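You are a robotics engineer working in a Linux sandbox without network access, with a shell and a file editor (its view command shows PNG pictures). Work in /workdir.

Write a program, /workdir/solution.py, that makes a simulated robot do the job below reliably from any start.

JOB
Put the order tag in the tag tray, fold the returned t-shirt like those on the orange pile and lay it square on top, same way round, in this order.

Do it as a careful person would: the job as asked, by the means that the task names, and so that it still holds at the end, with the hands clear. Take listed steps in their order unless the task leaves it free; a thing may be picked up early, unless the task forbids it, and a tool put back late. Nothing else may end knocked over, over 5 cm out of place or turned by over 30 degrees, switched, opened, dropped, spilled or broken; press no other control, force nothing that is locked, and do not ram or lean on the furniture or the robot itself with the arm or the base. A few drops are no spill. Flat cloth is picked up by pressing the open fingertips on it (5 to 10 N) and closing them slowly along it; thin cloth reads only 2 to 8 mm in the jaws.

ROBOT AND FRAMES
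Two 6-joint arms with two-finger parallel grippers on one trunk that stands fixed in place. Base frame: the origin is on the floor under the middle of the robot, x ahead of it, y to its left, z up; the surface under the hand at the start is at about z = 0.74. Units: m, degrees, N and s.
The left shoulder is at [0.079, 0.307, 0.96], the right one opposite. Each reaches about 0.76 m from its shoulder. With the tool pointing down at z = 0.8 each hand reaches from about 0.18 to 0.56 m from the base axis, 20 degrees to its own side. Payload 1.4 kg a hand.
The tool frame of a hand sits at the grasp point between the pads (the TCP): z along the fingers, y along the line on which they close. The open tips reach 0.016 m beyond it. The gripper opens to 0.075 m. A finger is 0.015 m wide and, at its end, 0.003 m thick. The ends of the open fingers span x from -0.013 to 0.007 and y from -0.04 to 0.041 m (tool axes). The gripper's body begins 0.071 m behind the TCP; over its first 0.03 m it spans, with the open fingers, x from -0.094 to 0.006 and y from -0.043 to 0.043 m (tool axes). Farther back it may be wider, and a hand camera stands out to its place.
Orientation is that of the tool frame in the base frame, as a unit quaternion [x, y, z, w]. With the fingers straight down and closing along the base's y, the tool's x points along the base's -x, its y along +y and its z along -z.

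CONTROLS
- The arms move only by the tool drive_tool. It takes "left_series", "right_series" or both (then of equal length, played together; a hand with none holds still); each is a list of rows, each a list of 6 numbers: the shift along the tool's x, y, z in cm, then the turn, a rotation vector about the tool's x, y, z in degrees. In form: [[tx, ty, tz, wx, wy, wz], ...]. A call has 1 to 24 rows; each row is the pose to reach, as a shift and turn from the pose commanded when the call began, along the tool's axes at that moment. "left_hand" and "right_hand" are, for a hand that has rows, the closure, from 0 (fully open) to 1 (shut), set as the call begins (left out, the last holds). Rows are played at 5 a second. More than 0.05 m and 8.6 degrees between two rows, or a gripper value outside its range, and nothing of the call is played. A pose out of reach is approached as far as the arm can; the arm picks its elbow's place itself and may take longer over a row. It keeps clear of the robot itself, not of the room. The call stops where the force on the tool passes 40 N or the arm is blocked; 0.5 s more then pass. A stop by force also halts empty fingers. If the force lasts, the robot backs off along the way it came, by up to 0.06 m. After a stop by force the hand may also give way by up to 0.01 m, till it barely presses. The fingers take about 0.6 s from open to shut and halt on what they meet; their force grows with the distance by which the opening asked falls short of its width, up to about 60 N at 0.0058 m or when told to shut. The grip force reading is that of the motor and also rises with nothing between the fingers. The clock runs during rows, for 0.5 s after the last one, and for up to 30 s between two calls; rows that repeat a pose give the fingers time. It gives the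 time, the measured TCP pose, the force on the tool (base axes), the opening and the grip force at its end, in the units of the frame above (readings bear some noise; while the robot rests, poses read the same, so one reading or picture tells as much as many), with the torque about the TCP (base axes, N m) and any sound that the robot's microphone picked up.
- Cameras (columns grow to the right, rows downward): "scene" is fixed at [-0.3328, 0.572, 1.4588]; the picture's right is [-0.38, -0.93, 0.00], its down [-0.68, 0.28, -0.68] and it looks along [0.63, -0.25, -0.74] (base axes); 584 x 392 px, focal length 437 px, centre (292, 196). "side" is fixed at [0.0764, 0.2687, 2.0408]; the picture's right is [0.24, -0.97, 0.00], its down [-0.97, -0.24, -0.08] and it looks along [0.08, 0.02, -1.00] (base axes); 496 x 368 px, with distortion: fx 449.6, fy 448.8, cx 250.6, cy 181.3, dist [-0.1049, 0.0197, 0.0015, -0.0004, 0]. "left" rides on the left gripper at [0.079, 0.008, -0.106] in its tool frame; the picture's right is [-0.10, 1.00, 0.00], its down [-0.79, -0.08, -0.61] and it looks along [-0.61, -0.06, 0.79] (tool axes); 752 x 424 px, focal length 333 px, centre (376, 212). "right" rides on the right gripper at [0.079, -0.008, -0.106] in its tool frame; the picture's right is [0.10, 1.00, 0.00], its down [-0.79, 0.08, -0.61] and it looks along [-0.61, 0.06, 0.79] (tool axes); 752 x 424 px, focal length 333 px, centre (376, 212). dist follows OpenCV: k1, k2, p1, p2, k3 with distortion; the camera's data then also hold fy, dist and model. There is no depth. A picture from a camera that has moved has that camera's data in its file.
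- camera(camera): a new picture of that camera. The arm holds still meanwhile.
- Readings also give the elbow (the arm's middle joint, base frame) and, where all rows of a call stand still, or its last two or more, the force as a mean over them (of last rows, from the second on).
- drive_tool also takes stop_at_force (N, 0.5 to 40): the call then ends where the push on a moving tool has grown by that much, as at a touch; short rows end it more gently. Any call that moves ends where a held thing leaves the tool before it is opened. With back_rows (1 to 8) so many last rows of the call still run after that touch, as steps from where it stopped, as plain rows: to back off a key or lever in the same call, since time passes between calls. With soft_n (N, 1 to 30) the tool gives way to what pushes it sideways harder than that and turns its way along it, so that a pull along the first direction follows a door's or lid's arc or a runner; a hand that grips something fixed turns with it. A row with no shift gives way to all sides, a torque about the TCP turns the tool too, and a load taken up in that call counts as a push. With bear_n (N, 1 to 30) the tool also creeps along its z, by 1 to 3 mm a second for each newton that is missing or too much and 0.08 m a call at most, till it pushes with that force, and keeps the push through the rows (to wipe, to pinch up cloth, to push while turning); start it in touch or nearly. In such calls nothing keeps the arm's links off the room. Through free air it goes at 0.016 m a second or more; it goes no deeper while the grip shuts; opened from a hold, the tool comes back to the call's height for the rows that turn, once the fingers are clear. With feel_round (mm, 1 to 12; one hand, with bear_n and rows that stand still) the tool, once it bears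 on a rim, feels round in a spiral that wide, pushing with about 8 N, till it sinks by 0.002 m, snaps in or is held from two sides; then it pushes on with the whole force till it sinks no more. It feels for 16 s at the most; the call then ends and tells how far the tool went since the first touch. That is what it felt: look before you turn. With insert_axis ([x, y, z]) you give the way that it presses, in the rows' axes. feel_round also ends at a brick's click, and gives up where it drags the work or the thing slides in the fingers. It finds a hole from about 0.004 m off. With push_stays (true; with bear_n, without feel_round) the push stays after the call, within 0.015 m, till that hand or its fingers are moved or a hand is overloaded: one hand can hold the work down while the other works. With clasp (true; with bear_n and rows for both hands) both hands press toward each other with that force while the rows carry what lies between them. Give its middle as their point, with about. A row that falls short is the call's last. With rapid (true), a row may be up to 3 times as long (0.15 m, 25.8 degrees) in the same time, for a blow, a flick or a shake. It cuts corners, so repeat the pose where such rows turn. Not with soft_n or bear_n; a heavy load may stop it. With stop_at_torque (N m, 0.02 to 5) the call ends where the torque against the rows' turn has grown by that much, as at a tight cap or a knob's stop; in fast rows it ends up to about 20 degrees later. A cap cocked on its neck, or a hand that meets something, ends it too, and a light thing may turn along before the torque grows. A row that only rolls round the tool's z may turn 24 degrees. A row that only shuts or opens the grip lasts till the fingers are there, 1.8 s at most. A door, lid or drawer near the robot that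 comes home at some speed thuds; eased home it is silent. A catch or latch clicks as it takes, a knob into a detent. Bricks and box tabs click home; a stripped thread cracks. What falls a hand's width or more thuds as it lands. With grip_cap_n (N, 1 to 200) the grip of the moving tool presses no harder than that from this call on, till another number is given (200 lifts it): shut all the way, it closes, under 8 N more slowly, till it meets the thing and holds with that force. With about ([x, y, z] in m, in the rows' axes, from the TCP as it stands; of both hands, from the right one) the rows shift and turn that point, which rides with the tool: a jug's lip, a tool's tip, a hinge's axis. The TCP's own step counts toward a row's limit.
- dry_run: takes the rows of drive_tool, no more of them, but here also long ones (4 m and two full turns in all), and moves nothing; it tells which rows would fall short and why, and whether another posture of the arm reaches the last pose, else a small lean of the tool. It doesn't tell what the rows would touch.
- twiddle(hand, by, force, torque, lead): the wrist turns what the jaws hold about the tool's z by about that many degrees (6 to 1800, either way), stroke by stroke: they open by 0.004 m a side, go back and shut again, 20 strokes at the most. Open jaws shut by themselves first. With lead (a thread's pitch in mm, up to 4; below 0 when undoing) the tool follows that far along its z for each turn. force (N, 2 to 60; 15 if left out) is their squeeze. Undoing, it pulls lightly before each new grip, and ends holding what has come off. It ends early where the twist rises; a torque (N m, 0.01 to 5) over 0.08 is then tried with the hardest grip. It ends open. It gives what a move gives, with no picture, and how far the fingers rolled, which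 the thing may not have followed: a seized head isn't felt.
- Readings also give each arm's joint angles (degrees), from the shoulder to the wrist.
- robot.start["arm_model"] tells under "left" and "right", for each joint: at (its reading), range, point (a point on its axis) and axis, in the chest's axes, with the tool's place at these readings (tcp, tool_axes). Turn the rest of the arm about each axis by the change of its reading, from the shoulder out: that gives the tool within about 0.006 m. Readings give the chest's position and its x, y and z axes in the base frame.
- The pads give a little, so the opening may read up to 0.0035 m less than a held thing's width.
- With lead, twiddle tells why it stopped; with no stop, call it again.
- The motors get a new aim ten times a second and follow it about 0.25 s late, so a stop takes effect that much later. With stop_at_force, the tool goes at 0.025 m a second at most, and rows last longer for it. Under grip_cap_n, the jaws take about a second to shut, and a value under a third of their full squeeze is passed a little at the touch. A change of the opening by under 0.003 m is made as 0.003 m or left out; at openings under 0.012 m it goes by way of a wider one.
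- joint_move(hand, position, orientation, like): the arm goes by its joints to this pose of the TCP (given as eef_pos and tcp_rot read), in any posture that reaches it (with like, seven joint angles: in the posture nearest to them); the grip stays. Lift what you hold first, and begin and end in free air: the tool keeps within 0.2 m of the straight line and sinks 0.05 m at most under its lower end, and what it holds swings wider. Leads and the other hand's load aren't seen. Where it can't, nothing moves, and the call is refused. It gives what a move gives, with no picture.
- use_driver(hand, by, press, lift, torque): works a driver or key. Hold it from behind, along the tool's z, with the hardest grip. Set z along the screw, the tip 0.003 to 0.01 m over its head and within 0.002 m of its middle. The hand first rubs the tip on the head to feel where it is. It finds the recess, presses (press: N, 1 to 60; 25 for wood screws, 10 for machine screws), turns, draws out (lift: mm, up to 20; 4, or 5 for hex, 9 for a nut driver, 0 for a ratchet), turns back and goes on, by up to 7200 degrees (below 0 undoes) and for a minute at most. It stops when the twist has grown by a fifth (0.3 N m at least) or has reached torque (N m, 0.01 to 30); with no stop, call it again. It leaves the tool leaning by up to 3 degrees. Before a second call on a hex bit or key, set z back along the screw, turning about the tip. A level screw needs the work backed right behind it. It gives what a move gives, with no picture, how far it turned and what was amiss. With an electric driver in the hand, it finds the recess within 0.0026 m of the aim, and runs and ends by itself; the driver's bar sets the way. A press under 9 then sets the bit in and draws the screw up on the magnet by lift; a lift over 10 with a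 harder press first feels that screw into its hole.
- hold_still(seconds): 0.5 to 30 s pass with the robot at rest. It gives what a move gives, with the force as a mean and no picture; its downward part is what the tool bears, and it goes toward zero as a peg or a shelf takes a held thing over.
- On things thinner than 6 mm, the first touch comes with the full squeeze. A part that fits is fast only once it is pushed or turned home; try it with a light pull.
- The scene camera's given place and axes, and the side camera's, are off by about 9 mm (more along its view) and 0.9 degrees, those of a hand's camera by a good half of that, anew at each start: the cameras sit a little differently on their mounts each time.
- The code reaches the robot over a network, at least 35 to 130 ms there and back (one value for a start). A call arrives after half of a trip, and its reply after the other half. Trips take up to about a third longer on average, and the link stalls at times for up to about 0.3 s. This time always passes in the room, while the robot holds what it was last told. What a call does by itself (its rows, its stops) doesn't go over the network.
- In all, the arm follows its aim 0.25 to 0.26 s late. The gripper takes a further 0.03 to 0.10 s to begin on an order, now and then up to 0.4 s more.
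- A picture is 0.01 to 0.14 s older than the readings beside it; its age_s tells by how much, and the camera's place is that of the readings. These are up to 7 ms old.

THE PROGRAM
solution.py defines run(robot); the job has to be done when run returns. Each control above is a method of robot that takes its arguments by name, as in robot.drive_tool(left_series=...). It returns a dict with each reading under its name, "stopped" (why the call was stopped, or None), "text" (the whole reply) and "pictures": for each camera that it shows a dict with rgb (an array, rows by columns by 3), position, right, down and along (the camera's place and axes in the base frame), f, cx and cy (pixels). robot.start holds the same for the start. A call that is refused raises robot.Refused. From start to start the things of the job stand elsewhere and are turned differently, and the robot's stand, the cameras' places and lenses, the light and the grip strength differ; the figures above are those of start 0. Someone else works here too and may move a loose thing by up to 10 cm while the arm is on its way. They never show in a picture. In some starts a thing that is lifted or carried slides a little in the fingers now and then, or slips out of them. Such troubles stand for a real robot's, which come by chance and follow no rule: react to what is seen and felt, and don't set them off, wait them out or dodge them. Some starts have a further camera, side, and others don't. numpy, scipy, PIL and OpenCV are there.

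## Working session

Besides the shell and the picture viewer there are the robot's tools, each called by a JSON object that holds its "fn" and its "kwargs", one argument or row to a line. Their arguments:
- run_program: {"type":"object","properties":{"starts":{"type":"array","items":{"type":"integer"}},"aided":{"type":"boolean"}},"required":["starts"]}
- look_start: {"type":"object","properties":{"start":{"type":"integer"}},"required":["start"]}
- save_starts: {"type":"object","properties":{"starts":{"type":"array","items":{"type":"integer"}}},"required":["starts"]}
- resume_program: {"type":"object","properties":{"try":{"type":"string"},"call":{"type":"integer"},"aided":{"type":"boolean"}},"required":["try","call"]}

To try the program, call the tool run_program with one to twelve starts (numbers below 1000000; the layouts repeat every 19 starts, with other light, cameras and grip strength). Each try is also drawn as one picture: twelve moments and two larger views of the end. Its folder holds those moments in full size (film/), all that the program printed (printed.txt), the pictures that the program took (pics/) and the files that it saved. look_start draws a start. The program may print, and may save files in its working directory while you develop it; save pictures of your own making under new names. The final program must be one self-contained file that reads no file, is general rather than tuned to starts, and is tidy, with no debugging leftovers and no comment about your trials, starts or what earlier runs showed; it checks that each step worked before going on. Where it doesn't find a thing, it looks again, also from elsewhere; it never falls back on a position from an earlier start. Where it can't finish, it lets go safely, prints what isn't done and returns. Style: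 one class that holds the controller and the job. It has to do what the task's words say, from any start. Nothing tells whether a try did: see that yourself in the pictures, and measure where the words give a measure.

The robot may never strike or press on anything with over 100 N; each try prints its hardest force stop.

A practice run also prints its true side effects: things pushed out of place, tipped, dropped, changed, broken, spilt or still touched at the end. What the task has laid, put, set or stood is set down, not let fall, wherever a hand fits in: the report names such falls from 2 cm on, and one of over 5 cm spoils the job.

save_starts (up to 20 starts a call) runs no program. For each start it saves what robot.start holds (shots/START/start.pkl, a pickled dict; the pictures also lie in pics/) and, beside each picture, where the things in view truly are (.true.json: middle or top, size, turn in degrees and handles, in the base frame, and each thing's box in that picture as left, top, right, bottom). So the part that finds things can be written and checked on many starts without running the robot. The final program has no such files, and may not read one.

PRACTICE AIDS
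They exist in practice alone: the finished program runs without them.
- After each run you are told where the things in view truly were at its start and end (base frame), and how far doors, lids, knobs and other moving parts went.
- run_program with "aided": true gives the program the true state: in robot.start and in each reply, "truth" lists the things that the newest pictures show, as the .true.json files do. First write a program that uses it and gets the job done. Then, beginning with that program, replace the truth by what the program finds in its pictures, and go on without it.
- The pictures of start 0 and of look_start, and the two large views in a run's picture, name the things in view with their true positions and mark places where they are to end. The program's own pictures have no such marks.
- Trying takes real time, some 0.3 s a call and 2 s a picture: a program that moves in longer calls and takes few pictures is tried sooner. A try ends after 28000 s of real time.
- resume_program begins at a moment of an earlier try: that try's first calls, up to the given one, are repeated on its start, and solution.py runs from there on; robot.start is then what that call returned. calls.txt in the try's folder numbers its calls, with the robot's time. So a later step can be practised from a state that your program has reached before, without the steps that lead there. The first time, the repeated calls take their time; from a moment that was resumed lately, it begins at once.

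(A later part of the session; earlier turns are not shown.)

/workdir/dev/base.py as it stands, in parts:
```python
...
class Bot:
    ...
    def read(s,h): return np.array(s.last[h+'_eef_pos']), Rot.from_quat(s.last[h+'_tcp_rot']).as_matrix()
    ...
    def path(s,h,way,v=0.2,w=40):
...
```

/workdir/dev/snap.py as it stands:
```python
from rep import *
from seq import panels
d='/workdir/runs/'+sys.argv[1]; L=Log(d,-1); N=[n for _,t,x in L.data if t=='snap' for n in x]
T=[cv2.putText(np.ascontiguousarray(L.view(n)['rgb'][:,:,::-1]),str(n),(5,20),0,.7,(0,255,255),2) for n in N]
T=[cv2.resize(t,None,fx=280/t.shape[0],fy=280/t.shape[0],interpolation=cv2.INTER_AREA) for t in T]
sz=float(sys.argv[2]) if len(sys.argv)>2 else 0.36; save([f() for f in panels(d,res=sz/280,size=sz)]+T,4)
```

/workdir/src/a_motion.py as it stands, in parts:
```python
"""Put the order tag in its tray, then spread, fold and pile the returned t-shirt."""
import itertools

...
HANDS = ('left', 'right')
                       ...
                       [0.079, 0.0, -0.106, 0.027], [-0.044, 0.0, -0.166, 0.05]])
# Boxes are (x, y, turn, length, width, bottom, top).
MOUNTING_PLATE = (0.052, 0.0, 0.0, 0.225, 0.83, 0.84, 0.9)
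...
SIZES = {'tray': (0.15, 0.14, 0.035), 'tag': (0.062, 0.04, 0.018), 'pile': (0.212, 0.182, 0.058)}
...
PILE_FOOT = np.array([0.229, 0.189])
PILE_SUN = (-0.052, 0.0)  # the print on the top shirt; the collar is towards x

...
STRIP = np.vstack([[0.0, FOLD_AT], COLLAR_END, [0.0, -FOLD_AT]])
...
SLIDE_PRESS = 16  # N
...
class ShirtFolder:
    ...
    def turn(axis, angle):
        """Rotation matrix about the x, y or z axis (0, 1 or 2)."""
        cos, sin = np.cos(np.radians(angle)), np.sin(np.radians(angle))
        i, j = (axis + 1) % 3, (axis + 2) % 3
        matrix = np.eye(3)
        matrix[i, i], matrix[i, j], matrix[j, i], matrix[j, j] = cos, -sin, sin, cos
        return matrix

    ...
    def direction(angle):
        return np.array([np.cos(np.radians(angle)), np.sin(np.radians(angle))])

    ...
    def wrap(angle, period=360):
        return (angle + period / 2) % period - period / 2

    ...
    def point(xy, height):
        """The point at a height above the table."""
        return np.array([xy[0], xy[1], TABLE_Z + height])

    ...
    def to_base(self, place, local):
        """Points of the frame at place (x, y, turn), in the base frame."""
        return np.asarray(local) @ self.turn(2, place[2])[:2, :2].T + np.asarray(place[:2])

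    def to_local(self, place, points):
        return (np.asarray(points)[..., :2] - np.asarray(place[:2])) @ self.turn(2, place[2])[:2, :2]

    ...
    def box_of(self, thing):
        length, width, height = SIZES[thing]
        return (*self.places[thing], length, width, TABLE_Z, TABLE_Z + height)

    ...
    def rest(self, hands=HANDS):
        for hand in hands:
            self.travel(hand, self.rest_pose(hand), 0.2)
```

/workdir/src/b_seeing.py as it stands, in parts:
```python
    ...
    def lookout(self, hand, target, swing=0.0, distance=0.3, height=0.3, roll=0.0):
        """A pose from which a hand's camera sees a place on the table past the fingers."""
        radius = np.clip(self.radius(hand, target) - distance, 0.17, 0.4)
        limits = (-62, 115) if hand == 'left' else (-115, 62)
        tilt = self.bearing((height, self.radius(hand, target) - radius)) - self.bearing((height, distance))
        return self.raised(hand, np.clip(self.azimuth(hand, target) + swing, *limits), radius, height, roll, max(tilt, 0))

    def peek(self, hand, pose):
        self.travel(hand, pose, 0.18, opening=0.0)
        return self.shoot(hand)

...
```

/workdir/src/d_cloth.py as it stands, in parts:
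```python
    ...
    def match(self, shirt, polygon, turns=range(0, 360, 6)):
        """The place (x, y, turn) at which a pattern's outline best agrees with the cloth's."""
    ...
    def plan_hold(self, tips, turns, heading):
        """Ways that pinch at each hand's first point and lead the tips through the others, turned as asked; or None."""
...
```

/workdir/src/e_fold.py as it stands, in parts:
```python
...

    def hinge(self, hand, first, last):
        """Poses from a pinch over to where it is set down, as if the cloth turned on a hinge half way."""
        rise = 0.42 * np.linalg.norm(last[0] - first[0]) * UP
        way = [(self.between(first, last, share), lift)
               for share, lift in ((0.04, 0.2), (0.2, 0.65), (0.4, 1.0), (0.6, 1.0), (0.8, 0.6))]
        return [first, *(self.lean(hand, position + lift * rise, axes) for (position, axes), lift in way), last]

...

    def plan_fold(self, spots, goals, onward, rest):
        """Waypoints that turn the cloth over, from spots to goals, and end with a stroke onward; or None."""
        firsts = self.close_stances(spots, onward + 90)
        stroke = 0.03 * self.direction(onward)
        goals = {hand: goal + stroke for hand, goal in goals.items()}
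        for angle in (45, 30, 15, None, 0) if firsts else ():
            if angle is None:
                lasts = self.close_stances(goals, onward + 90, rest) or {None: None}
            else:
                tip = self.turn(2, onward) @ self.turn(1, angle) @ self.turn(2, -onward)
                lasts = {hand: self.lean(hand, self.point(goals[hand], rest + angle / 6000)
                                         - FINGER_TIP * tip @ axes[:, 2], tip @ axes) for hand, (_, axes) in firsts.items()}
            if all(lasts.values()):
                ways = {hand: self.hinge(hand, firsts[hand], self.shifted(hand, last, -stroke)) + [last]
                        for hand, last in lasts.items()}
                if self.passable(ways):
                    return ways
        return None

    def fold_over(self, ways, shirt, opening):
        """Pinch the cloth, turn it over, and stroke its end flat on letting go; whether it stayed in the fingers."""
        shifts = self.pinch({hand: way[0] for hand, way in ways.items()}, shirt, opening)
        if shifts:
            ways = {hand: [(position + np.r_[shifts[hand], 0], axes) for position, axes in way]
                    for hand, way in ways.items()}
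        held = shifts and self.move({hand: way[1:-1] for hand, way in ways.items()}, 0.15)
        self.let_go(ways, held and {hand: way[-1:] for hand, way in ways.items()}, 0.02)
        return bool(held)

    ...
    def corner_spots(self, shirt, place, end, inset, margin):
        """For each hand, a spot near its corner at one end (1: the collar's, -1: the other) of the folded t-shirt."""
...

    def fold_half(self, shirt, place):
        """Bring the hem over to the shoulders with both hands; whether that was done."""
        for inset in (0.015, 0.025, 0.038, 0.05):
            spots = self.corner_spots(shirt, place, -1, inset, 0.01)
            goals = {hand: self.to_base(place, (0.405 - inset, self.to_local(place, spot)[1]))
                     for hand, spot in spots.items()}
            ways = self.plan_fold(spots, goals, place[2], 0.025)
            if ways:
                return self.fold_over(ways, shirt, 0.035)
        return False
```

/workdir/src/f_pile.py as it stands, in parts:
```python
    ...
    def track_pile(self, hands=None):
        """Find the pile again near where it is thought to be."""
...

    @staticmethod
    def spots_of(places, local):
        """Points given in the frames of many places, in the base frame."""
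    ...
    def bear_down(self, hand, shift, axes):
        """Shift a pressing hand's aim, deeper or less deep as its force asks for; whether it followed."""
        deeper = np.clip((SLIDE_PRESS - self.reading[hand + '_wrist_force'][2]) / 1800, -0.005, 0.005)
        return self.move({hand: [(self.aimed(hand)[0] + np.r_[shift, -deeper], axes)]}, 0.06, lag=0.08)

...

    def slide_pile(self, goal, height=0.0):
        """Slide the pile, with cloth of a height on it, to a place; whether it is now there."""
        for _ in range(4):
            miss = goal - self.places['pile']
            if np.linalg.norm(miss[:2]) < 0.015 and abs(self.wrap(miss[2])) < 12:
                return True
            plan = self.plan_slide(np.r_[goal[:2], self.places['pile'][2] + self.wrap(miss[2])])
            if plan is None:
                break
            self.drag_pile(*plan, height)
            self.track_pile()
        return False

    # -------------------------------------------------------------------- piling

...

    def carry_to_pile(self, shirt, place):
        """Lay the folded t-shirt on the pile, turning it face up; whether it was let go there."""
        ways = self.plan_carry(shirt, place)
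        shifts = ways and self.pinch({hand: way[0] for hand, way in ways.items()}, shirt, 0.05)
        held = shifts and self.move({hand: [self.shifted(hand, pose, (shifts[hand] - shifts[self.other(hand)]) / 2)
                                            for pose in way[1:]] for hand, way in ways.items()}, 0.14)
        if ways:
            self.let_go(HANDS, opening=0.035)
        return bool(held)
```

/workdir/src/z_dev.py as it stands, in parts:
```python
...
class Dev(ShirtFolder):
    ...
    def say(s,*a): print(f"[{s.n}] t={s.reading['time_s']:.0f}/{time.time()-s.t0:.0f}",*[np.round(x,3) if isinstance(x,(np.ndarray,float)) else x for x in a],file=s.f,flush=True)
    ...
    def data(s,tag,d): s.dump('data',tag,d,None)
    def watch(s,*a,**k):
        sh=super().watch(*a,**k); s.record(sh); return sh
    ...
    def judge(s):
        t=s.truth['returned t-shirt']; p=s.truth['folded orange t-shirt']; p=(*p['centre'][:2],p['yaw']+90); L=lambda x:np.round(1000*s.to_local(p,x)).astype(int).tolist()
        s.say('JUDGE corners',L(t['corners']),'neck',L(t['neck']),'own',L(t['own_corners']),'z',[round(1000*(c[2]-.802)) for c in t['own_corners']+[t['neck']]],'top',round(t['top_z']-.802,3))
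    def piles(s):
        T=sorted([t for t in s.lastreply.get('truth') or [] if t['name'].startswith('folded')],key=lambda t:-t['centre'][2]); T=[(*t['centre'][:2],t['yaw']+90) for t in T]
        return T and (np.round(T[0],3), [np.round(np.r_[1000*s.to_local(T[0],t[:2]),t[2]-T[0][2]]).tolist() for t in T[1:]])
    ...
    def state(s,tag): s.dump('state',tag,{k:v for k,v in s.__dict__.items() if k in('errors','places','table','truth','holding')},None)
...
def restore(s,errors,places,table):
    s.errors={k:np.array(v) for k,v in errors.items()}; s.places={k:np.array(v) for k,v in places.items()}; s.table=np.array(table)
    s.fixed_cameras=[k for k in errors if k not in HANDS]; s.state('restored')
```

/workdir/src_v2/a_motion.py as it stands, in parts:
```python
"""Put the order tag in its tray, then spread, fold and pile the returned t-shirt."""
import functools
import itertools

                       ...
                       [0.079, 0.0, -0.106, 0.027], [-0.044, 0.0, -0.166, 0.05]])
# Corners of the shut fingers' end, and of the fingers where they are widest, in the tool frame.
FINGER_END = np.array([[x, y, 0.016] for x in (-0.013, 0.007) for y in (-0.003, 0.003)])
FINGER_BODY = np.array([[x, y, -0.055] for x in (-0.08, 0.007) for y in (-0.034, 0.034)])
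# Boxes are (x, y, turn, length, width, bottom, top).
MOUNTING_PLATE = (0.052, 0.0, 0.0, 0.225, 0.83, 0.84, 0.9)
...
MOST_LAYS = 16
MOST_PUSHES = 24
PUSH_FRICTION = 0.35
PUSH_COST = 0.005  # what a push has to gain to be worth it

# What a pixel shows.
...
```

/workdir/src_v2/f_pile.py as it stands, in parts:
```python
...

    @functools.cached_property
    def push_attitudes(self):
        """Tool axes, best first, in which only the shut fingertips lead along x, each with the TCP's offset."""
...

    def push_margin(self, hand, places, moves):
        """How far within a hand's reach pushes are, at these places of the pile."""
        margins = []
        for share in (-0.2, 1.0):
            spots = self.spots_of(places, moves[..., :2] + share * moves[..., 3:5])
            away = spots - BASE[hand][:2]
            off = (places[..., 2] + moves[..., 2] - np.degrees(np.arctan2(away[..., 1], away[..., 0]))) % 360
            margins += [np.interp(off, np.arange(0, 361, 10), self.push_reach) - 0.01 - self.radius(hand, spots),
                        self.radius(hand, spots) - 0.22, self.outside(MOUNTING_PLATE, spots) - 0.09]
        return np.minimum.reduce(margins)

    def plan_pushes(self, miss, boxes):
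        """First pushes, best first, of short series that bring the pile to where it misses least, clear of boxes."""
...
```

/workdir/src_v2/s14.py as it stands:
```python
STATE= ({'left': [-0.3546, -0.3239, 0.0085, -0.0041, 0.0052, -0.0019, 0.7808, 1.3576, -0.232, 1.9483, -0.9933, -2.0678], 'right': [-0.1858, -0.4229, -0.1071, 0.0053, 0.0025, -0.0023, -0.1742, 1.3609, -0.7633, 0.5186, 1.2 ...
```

View /workdir/tmp/m.png

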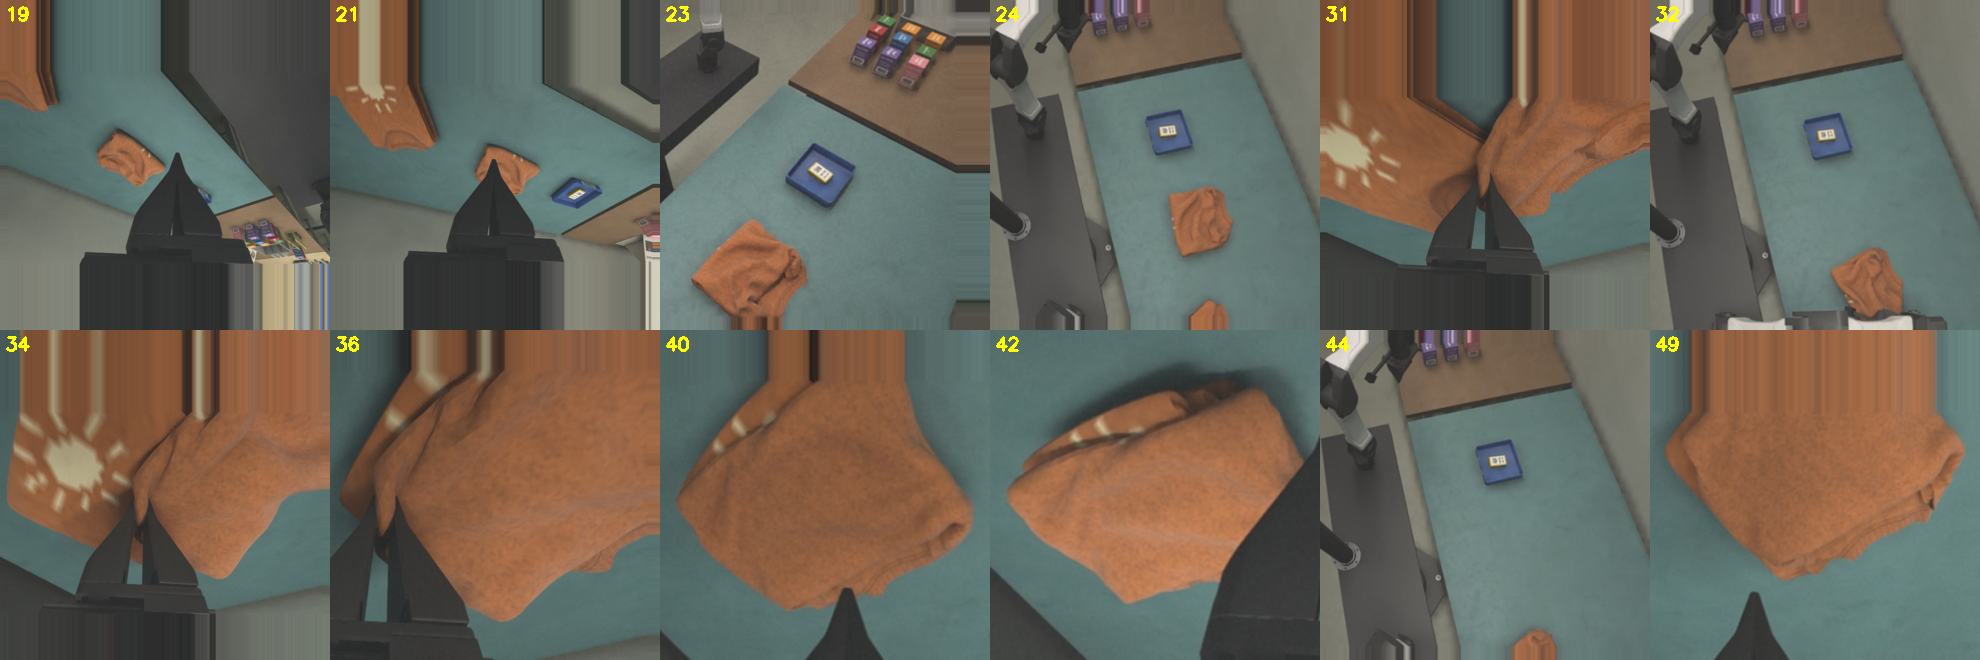

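```bash
cd /workdir && python - <<'E'
import sys; sys.path.insert(0,'dev'); from sub import sub
s=open('src/e_fold.py').read()
a=s.index("    def hinge"); b=s.index("    def fold_over")
s=s[:a]+'''    def plan_fold(self, spots, goals, onward, rest):
        """Waypoints that turn the cloth over, from spots to goals, and end with a stroke onward; or None."""
        shares, lifts = np.array([0, 0.04, 0.2, 0.4, 0.6, 0.8, 1]), np.array([0, 0.08, 0.27, 0.42, 0.42, 0.25, 0])
        for angle in (45, 20, 0):
            tips = {}
            for hand, spot in spots.items():
                run, low = goals[hand] - spot, rest + angle / 6000
                tips[hand] = [self.point(spot + share * run, lift * np.linalg.norm(run) + share * low)
                              for share, lift in zip(shares, lifts)]
                tips[hand].append(self.point(goals[hand] + 0.03 * self.direction(onward), low))
            turns = [self.turn(2, onward) @ self.turn(1, share * angle) @ self.turn(2, -onward) for share in (*shares, 1)]
            ways = self.plan_hold(tips, turns, onward + 90)
            if ways:
                return ways
        return None

'''+s[b:]
a=s.index("    def fold_half")
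s=s[:a]+'''    def fold_half(self, shirt, place):
        """Bring the shoulders over to the hem with both hands; whether that was done."""
        for inset in (0.012, 0.025, 0.038):
            spots = self.corner_spots(shirt, place, 1, inset, 0.016)
            goals = {hand: self.to_base(place, self.to_local(place, spot) * [-1, 1.03] + [0.405, 0])
                     for hand, spot in spots.items()}
            ways = self.plan_fold(spots, goals, place[2] + 180, 0.025)
            if ways:
                return self.fold_over(ways, shirt, 0.035)
        return False
'''
open('src/e_fold.py','w').write(s)
s=open('src/f_pile.py').read(); old=open('src_v2/f_pile.py').read()
a=s.index("    # -------------------------------------------------------------------- piling")
push=old[old.index("    @functools.cached_property\n    def push_attitudes"):old.index("    def slide_pile")]
push=push[:push.index("    @staticmethod\n    def spots_of")]+push[push.index("    def push_margin"):]
s=s[:a]+push+'''    def push_home(self, home):
        """Push the loaded pile back to its place, looking after each push; whether it is there."""
        def miss(places):
            return np.linalg.norm(places[:, :2] - home[:2], axis=1) + 0.0012 * np.abs(self.wrap(places[:, 2] - home[2]))
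        for _ in range(MOST_PUSHES):
            if miss(self.places['pile'][None])[0] < 0.02 or not any(
                    map(self.push_pile, self.plan_pushes(miss, [self.box_of('tray')])[:20])):
                break
            self.track_pile()
        return miss(self.places['pile'][None])[0] < 0.04

    # -------------------------------------------------------------------- piling

    def plan_carry(self, shirt, place):
        """Waypoints that take the folded t-shirt by the corners of its fold and draw it up on the pile; or None."""
        pile, top = self.places['pile'], SIZES['pile'][2]
        spots = self.corner_spots(shirt, place, 1, 0.005, 0.016)
        width = np.linalg.norm(spots['left'] - spots['right']) + 0.004
        way = [(0, 0), (0, 0.03), (0.08, 0.1), (0.25, 0.15), (0.55, 0.15), (0.78, 0.115), (0.92, top + 0.03), (1, top + 0.018)]
        tips = {hand: [self.point(spots[hand] + share * (self.to_base(pile, (-0.1, side * width)) - spots[hand]), height)
                       for share, height in way] for hand, side in zip(HANDS, (0.5, -0.5))}
        turns = [self.turn(2, share * self.wrap(pile[2] - place[2] - 180)) for share, _ in way]
        return self.plan_hold(tips, turns, place[2] + 90)

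'''+s[s.index("    def carry_to_pile"):]
s=s.replace("Lay the folded t-shirt on the pile, turning it face up;","Lay the folded t-shirt on the pile;").replace("for hand, way in ways.items()}, 0.14)","for hand, way in ways.items()}, 0.1)")
open('src/f_pile.py','w').write(s)
sub('a_motion.py',"import itertools","import functools\nimport itertools")
sub('a_motion.py',"PILE_SUN","PILE_GYRATION = 0.068  # how far from its middle the table's friction acts on it\nPILE_SUN")
sub('a_motion.py',"SLIDE_PRESS","""MOST_PUSHES = 24
PUSH_FRICTION = 0.35
PUSH_COST = 0.005  # what a push has to gain to be worth it
SLIDE_PRESS""")
sub('a_motion.py',"# Boxes are","""# Corners of the shut fingers' end, and of the fingers where they are widest, in the tool frame.
FINGER_END = np.array([[x, y, 0.016] for x in (-0.013, 0.007) for y in (-0.003, 0.003)])
FINGER_BODY = np.array([[x, y, -0.055] for x in (-0.08, 0.007) for y in (-0.034, 0.034)])
# Boxes are""")
E
cat > src/x10.py <<'E'
def snap(s,g=None):
    g=s.places['pile'] if g is None else g; s.data('snap',[s.peek(h,s.lookout(h,g,sw,d,z))['n'] for h,sw,d,z in(('right',0,0.05,0.3),('right',20,0.25,0.14))])
def main(s):
    restore(s,*STATE); sh=s.watch(np.array([0.44,0.0])); p=s.match(sh,STRIP,180+np.arange(-12,13,4)); s.say(p)
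    s.say(s.fold_half(sh,p)); sh=s.watch(s.to_base(p,(0.1,0)),0.012); snap(s,sh['middle']); s.say(s.truth['returned t-shirt']); s.state('packet')
    s.track_pile(); home=s.places['pile']; loc=s.to_local(p,sh['points']); e=np.percentile(loc[:,0],99.5); c=loc[:,1].mean()
    s.say(s.slide_pile(np.r_[s.to_base(p,(e+0.15,c+0.24)),p[2]-180])); s.say(s.slide_pile(np.r_[s.to_base(p,(e+0.15,c)),p[2]-180])); s.track_pile(HANDS); s.state('slid')
    s.say(s.carry_to_pile(sh,p)); s.rest(); snap(s); s.judge(); s.say(*s.piles()); s.state('laid')
    SIZES['pile']=(0.212,0.182,0.08); s.sun_in=lambda *a:None
    s.say(s.push_home(home)); snap(s); s.judge()
E
./mk.sh src/s14.py src/x10.py
```

```text
(no output)
```

{"fn": "resume_program", "kwargs": {
  "try": "022_start14",
  "call": 284,
  "aided": true
}}

```text
start 14: the program ran to its end; ended at 918 s after 373 calls; force stops 0; side effects: none; picture: runs/031_start14/film.png
truly, at the start (base frame, m): order tag middle [0.307, 0.264, 0.749], turned -46.0 degrees; tray top [0.52, 0.24, 0.744], turned -90.0 degrees; returned t-shirt middle [0.52, -0.15, 0.762], its own corners (two of the hem, then the upper outer ends) [[0.465, -0.158, 0.743], [0.525, -0.146, 0.742], [0.533, -0.219, 0.741], [0.51, -0.027, 0.741]], the middle of its top edge [0.574, -0.13, 0.742], 22% lying open; tag tray middle [0.52, 0.24, 0.757], turned -90.0 degrees; folded orange t-shirt middle [0.431, -0.463, 0.792], turned -66.0 degrees; folded orange t-shirt middle [0.437, -0.473, 0.771], turned -65.0 degrees; folded orange t-shirt middle [0.44, -0.463, 0.75], turned -68.0 degrees
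truly, at the end (base frame, m): order tag middle [0.518, 0.245, 0.753], turned -96.0 degrees; tray top [0.52, 0.24, 0.744], turned -90.0 degrees; returned t-shirt middle [0.405, -0.462, 0.814], its own corners (two of the hem, then the upper outer ends) [[0.456, -0.473, 0.811], [0.438, -0.397, 0.813], [0.463, -0.397, 0.803], [0.457, -0.531, 0.811]], the middle of its top edge [0.537, -0.426, 0.799], 33% lying open; folded orange t-shirt middle [0.415, -0.443, 0.792], turned -67.0 degrees; folded orange t-shirt middle [0.422, -0.456, 0.771], turned -65.0 degrees; folded orange t-shirt middle [0.423, -0.455, 0.75], turned -64.0 degrees; ear plug box middle [0.38, 0.773, 0.783], turned -88.0 degrees
```

```bash
cd /workdir && cat runs/031_start14/trace.txt | cut -c1-300; cd dev; OMP_NUM_THREADS=1 python snap.py 031_start14 0.5
```

```text
[12] t=432/11 shirt area 0.078 open 0.51
[12] t=432/11 [ 6.59000e-01 -6.00000e-03  1.81396e+02]
[21] t=451/38 pinch left [0.238 0.051] shift [-2.  4.] miss [ 6. -4.  4.] tilt 20 w 0.002
[21] t=451/38 pinch right [ 0.246 -0.073] shift [5. 0.] miss [ 4. -0.  3.] tilt 28 w 0.002
[25] t=459/75 True
[37] t=473/87 shirt area 0.044 open 0.3
[41] t=478/90 {'name': 'returned t-shirt', 'centre': [0.621, -0.015, 0.754], 'corners': [[0.52, 0.081, 0.749], [0.524, -0.109, 0.748], [0.725, -0.09, 0.774], [0.762, 0.067, 0.745]], 'top_z': 0.794, 'own_corners': [[0.663, -0.04, 0.748], [0.663, 0.029, 0.748], [0.676, 0.029, 0.741], [0.629, -0.099, 0
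[45] t=483/93 pile guess [ 0.417 -0.462 21.03 ] seen [ 0.417 -0.462 21.964] [ 0.431 -0.463 24.   ] [[1.0, -12.0, 1.0], [8.0, -4.0, -2.0]]
[64] t=504/117 drag right [ 0.417 -0.462  0.813] [ 0.36  -0.252  0.813] tilt [0, 0, 0, 0, 0] [1, 7, 14, 18, 15, 19, 18, 16, 17, 13, 19, 14, 18, 18, 14]
[68] t=508/120 pile guess [ 0.359 -0.251  1.417] seen [ 0.359 -0.261  5.166] [ 0.376 -0.263  5.   ] [[4.0, -14.0, 3.0], [9.0, -12.0, 1.0]]
[68] t=508/120 True
[86] t=527/140 SHORT right cmd [ 0.374 -0.001  0.799] read [ 0.35  -0.037  0.814] 10.097 [-1.5, -7.3, 15.1]
[88] t=530/143 SHORT right cmd [ 0.349 -0.037  0.894] read [ 0.365 -0.013  0.874] 9.764 [0.1, -0.7, -0.8]
[88] t=530/143 drag right [ 0.359 -0.261  0.813] [ 0.354 -0.012  0.813] tilt [0, 0, 0, 0, 0] [2, 8, 15, 18, 12, 17, 14, 15, 14, 15, 16, 14, 14, 14, 16, 15]
[92] t=534/146 pile guess [ 0.35  -0.037  4.837] seen [  0.348  -0.042 -15.164] [ 0.366 -0.04  -7.   ] [[1.0, -27.0, 3.0], [6.0, -26.0, 2.0]]
[103] t=546/160 drag right [ 0.348 -0.042  0.813] [ 0.354 -0.012  0.813] tilt [0, 0, 0, 0, 0] [2, 7, 13, 16, 16, 15, 14]
[107] t=550/163 pile guess [ 0.351 -0.015  1.38 ] seen [  0.345  -0.03  -14.254] [ 0.362 -0.027 -6.   ] [[2.0, -27.0, 3.0], [7.0, -25.0, 2.0]]
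[120] t=564/177 drag right [ 0.345 -0.03   0.813] [ 0.354 -0.012  0.813] tilt [0, 0, 0, 0, 0] [1, 3, 13, 15, 13, 16, 13, 16, 14]
[124] t=567/179 pile guess [ 0.353 -0.017  1.38 ] seen [  0.344  -0.03  -14.779] [ 0.362 -0.027 -6.   ] [[2.0, -27.0, 3.0], [7.0, -25.0, 2.0]]
[138] t=582/195 drag right [ 0.344 -0.03   0.813] [ 0.354 -0.012  0.813] tilt [0, 0, 0, 0, 0] [1, 7, 14, 15, 16, 14, 12, 15, 14, 15]
[142] t=586/198 pile guess [ 0.352 -0.016  1.38 ] seen [  0.345  -0.028 -10.632] [ 0.362 -0.023 -2.   ] [[5.0, -25.0, 4.0], [8.0, -24.0, 2.0]]
[142] t=586/198 False
[152] t=600/207 pile guess [  0.345  -0.028 -10.632] seen [ 0.345 -0.026 -9.521] [ 0.362 -0.023 -2.   ] [[5.0, -25.0, 4.0], [8.0, -24.0, 2.0]]
[161] t=620/247 pinch left [0.51  0.069] shift [3. 5.] miss [-1.  2. -4.] tilt 12 w 0.004
[161] t=620/247 pinch right [ 0.509 -0.092] shift [ 1. -8.] miss [ 1. -3. -3.] tilt 28 w 0.003
[164] t=628/283 True
[170] t=639/290 JUDGE corners [[-131, -79], [106, -102], [130, 73], [-107, 97]] neck [120, -20] own [[29, -33], [41, 45], [65, 35], [6, -86]] z [9, 11, 1, 11, -4] top 0.032
[170] t=639/290 [ 0.361 -0.023 -2.   ] [[6.0, -25.0, 4.0], [9.0, -24.0, 2.0]]
[179] t=652/311 pile guess [ 0.353 -0.064 -0.306] seen [ 0.354 -0.046  3.818] [ 0.363 -0.036  3.   ] [[4.0, -18.0, 2.0], [9.0, -17.0, 1.0]]
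[188] t=664/332 pile guess [ 0.365 -0.089  8.605] seen [ 0.359 -0.077  9.653] [ 0.369 -0.065  7.   ] [[4.0, -17.0, 2.0], [8.0, -14.0, 1.0]]
[197] t=677/351 pile guess [ 0.363 -0.12  14.965] seen [ 0.36  -0.113  7.532] [ 0.371 -0.105  8.   ] [[5.0, -13.0, 2.0], [10.0, -10.0, 1.0]]
[206] t=689/367 pile guess [ 0.358 -0.157  2.745] seen [ 0.362 -0.147 -2.715] [ 0.375 -0.139 -1.   ] [[5.0, -17.0, 2.0], [7.0, -16.0, 1.0]]
[215] t=702/385 pile guess [ 0.368 -0.19   2.073] seen [ 0.368 -0.178  2.609] [ 0.379 -0.17   5.   ] [[4.0, -13.0, 1.0], [8.0, -13.0, 0.0]]
[224] t=714/401 pile guess [ 0.378 -0.22   7.397] seen [ 0.377 -0.202  2.403] [ 0.384 -0.199  9.   ] [[4.0, -13.0, 2.0], [8.0, -11.0, 1.0]]
[233] t=725/416 pile guess [ 0.368 -0.246  2.894] seen [ 0.369 -0.241 -2.021] [ 0.378 -0.236  6.   ] [[6.0, -10.0, 2.0], [9.0, -8.0, 1.0]]
[242] t=738/432 pile guess [ 0.375 -0.284  2.767] seen [ 0.373 -0.27  -1.762] [ 0.383 -0.265  5.   ] [[6.0, -11.0, 2.0], [9.0, -9.0, 1.0]]
[251] t=750/449 pile guess [ 0.38  -0.313  3.025] seen [ 0.377 -0.297 -2.079] [ 0.388 -0.293  5.   ] [[5.0, -10.0, 2.0], [8.0, -10.0, 1.0]]
[260] t=761/462 pile guess [ 0.383 -0.313  1.786] seen [ 0.376 -0.297 -2.1  ] [ 0.388 -0.293  5.   ] [[5.0, -10.0, 2.0], [8.0, -10.0, 1.0]]
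[269] t=773/474 pile guess [ 0.382 -0.313  1.765] seen [ 0.378 -0.297 -2.19 ] [ 0.388 -0.293  5.   ] [[5.0, -10.0, 2.0], [8.0, -10.0, 1.0]]
[278] t=784/487 pile guess [ 0.384 -0.313  1.675] seen [ 0.377 -0.297 -2.128] [ 0.388 -0.293  5.   ] [[5.0, -10.0, 2.0], [8.0, -10.0, 1.0]]
[287] t=796/499 pile guess [ 0.382 -0.313  1.737] seen [ 0.377 -0.297 -2.097] [ 0.388 -0.293  5.   ] [[5.0, -10.0, 2.0], [8.0, -10.0, 1.0]]
[296] t=807/512 pile guess [ 0.383 -0.313  1.768] seen [ 0.378 -0.297 -1.95 ] [ 0.388 -0.293  5.   ] [[5.0, -10.0, 2.0], [8.0, -10.0, 1.0]]
[305] t=819/524 pile guess [ 0.383 -0.314  1.915] seen [ 0.378 -0.296 -1.897] [ 0.388 -0.293  5.   ] [[5.0, -10.0, 2.0], [8.0, -10.0, 1.0]]
[314] t=830/544 pile guess [ 0.39  -0.324 11.066] seen [ 0.382 -0.308  3.366] [ 0.392 -0.305 10.   ] [[5.0, -10.0, 2.0], [9.0, -9.0, 2.0]]
[323] t=842/562 pile guess [ 0.399 -0.343 12.581] seen [ 0.388 -0.323  8.971] [ 0.397 -0.321 16.   ] [[5.0, -15.0, 2.0], [8.0, -14.0, 2.0]]
[333] t=858/575 pile guess [ 0.39  -0.342 11.164] seen [ 0.389 -0.326 10.23 ] [ 0.398 -0.323 16.   ] [[4.0, -16.0, 2.0], [7.0, -15.0, 2.0]]
[342] t=873/593 pile guess [ 0.397 -0.371 10.23 ] seen [ 0.398 -0.364 10.141] [ 0.407 -0.358 15.   ] [[4.0, -11.0, 3.0], [7.0, -9.0, 3.0]]
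[351] t=887/614 pile guess [ 0.39  -0.404  3.318] seen [ 0.394 -0.4    3.161] [ 0.402 -0.396  8.   ] [[6.0, -7.0, 2.0], [8.0, -6.0, 2.0]]
[360] t=902/633 pile guess [ 0.404 -0.443  7.948] seen [ 0.404 -0.438  6.486] [ 0.411 -0.428 11.   ] [[6.0, -7.0, 3.0], [7.0, -6.0, 3.0]]
[369] t=915/648 pile guess [ 0.419 -0.461 20.284] seen [ 0.408 -0.451 19.063] [ 0.415 -0.443 23.   ] [[1.0, -15.0, 2.0], [3.0, -14.0, 3.0]]
[369] t=915/648 True
[373] t=918/651 JUDGE corners [[-110, 86], [-135, -92], [103, -114], [126, 62]] neck [119, -32] own [[26, -44], [39, 33], [62, 24], [4, -97]] z [9, 11, 1, 9, -3] top 0.031
[373] t=918/651 end
```

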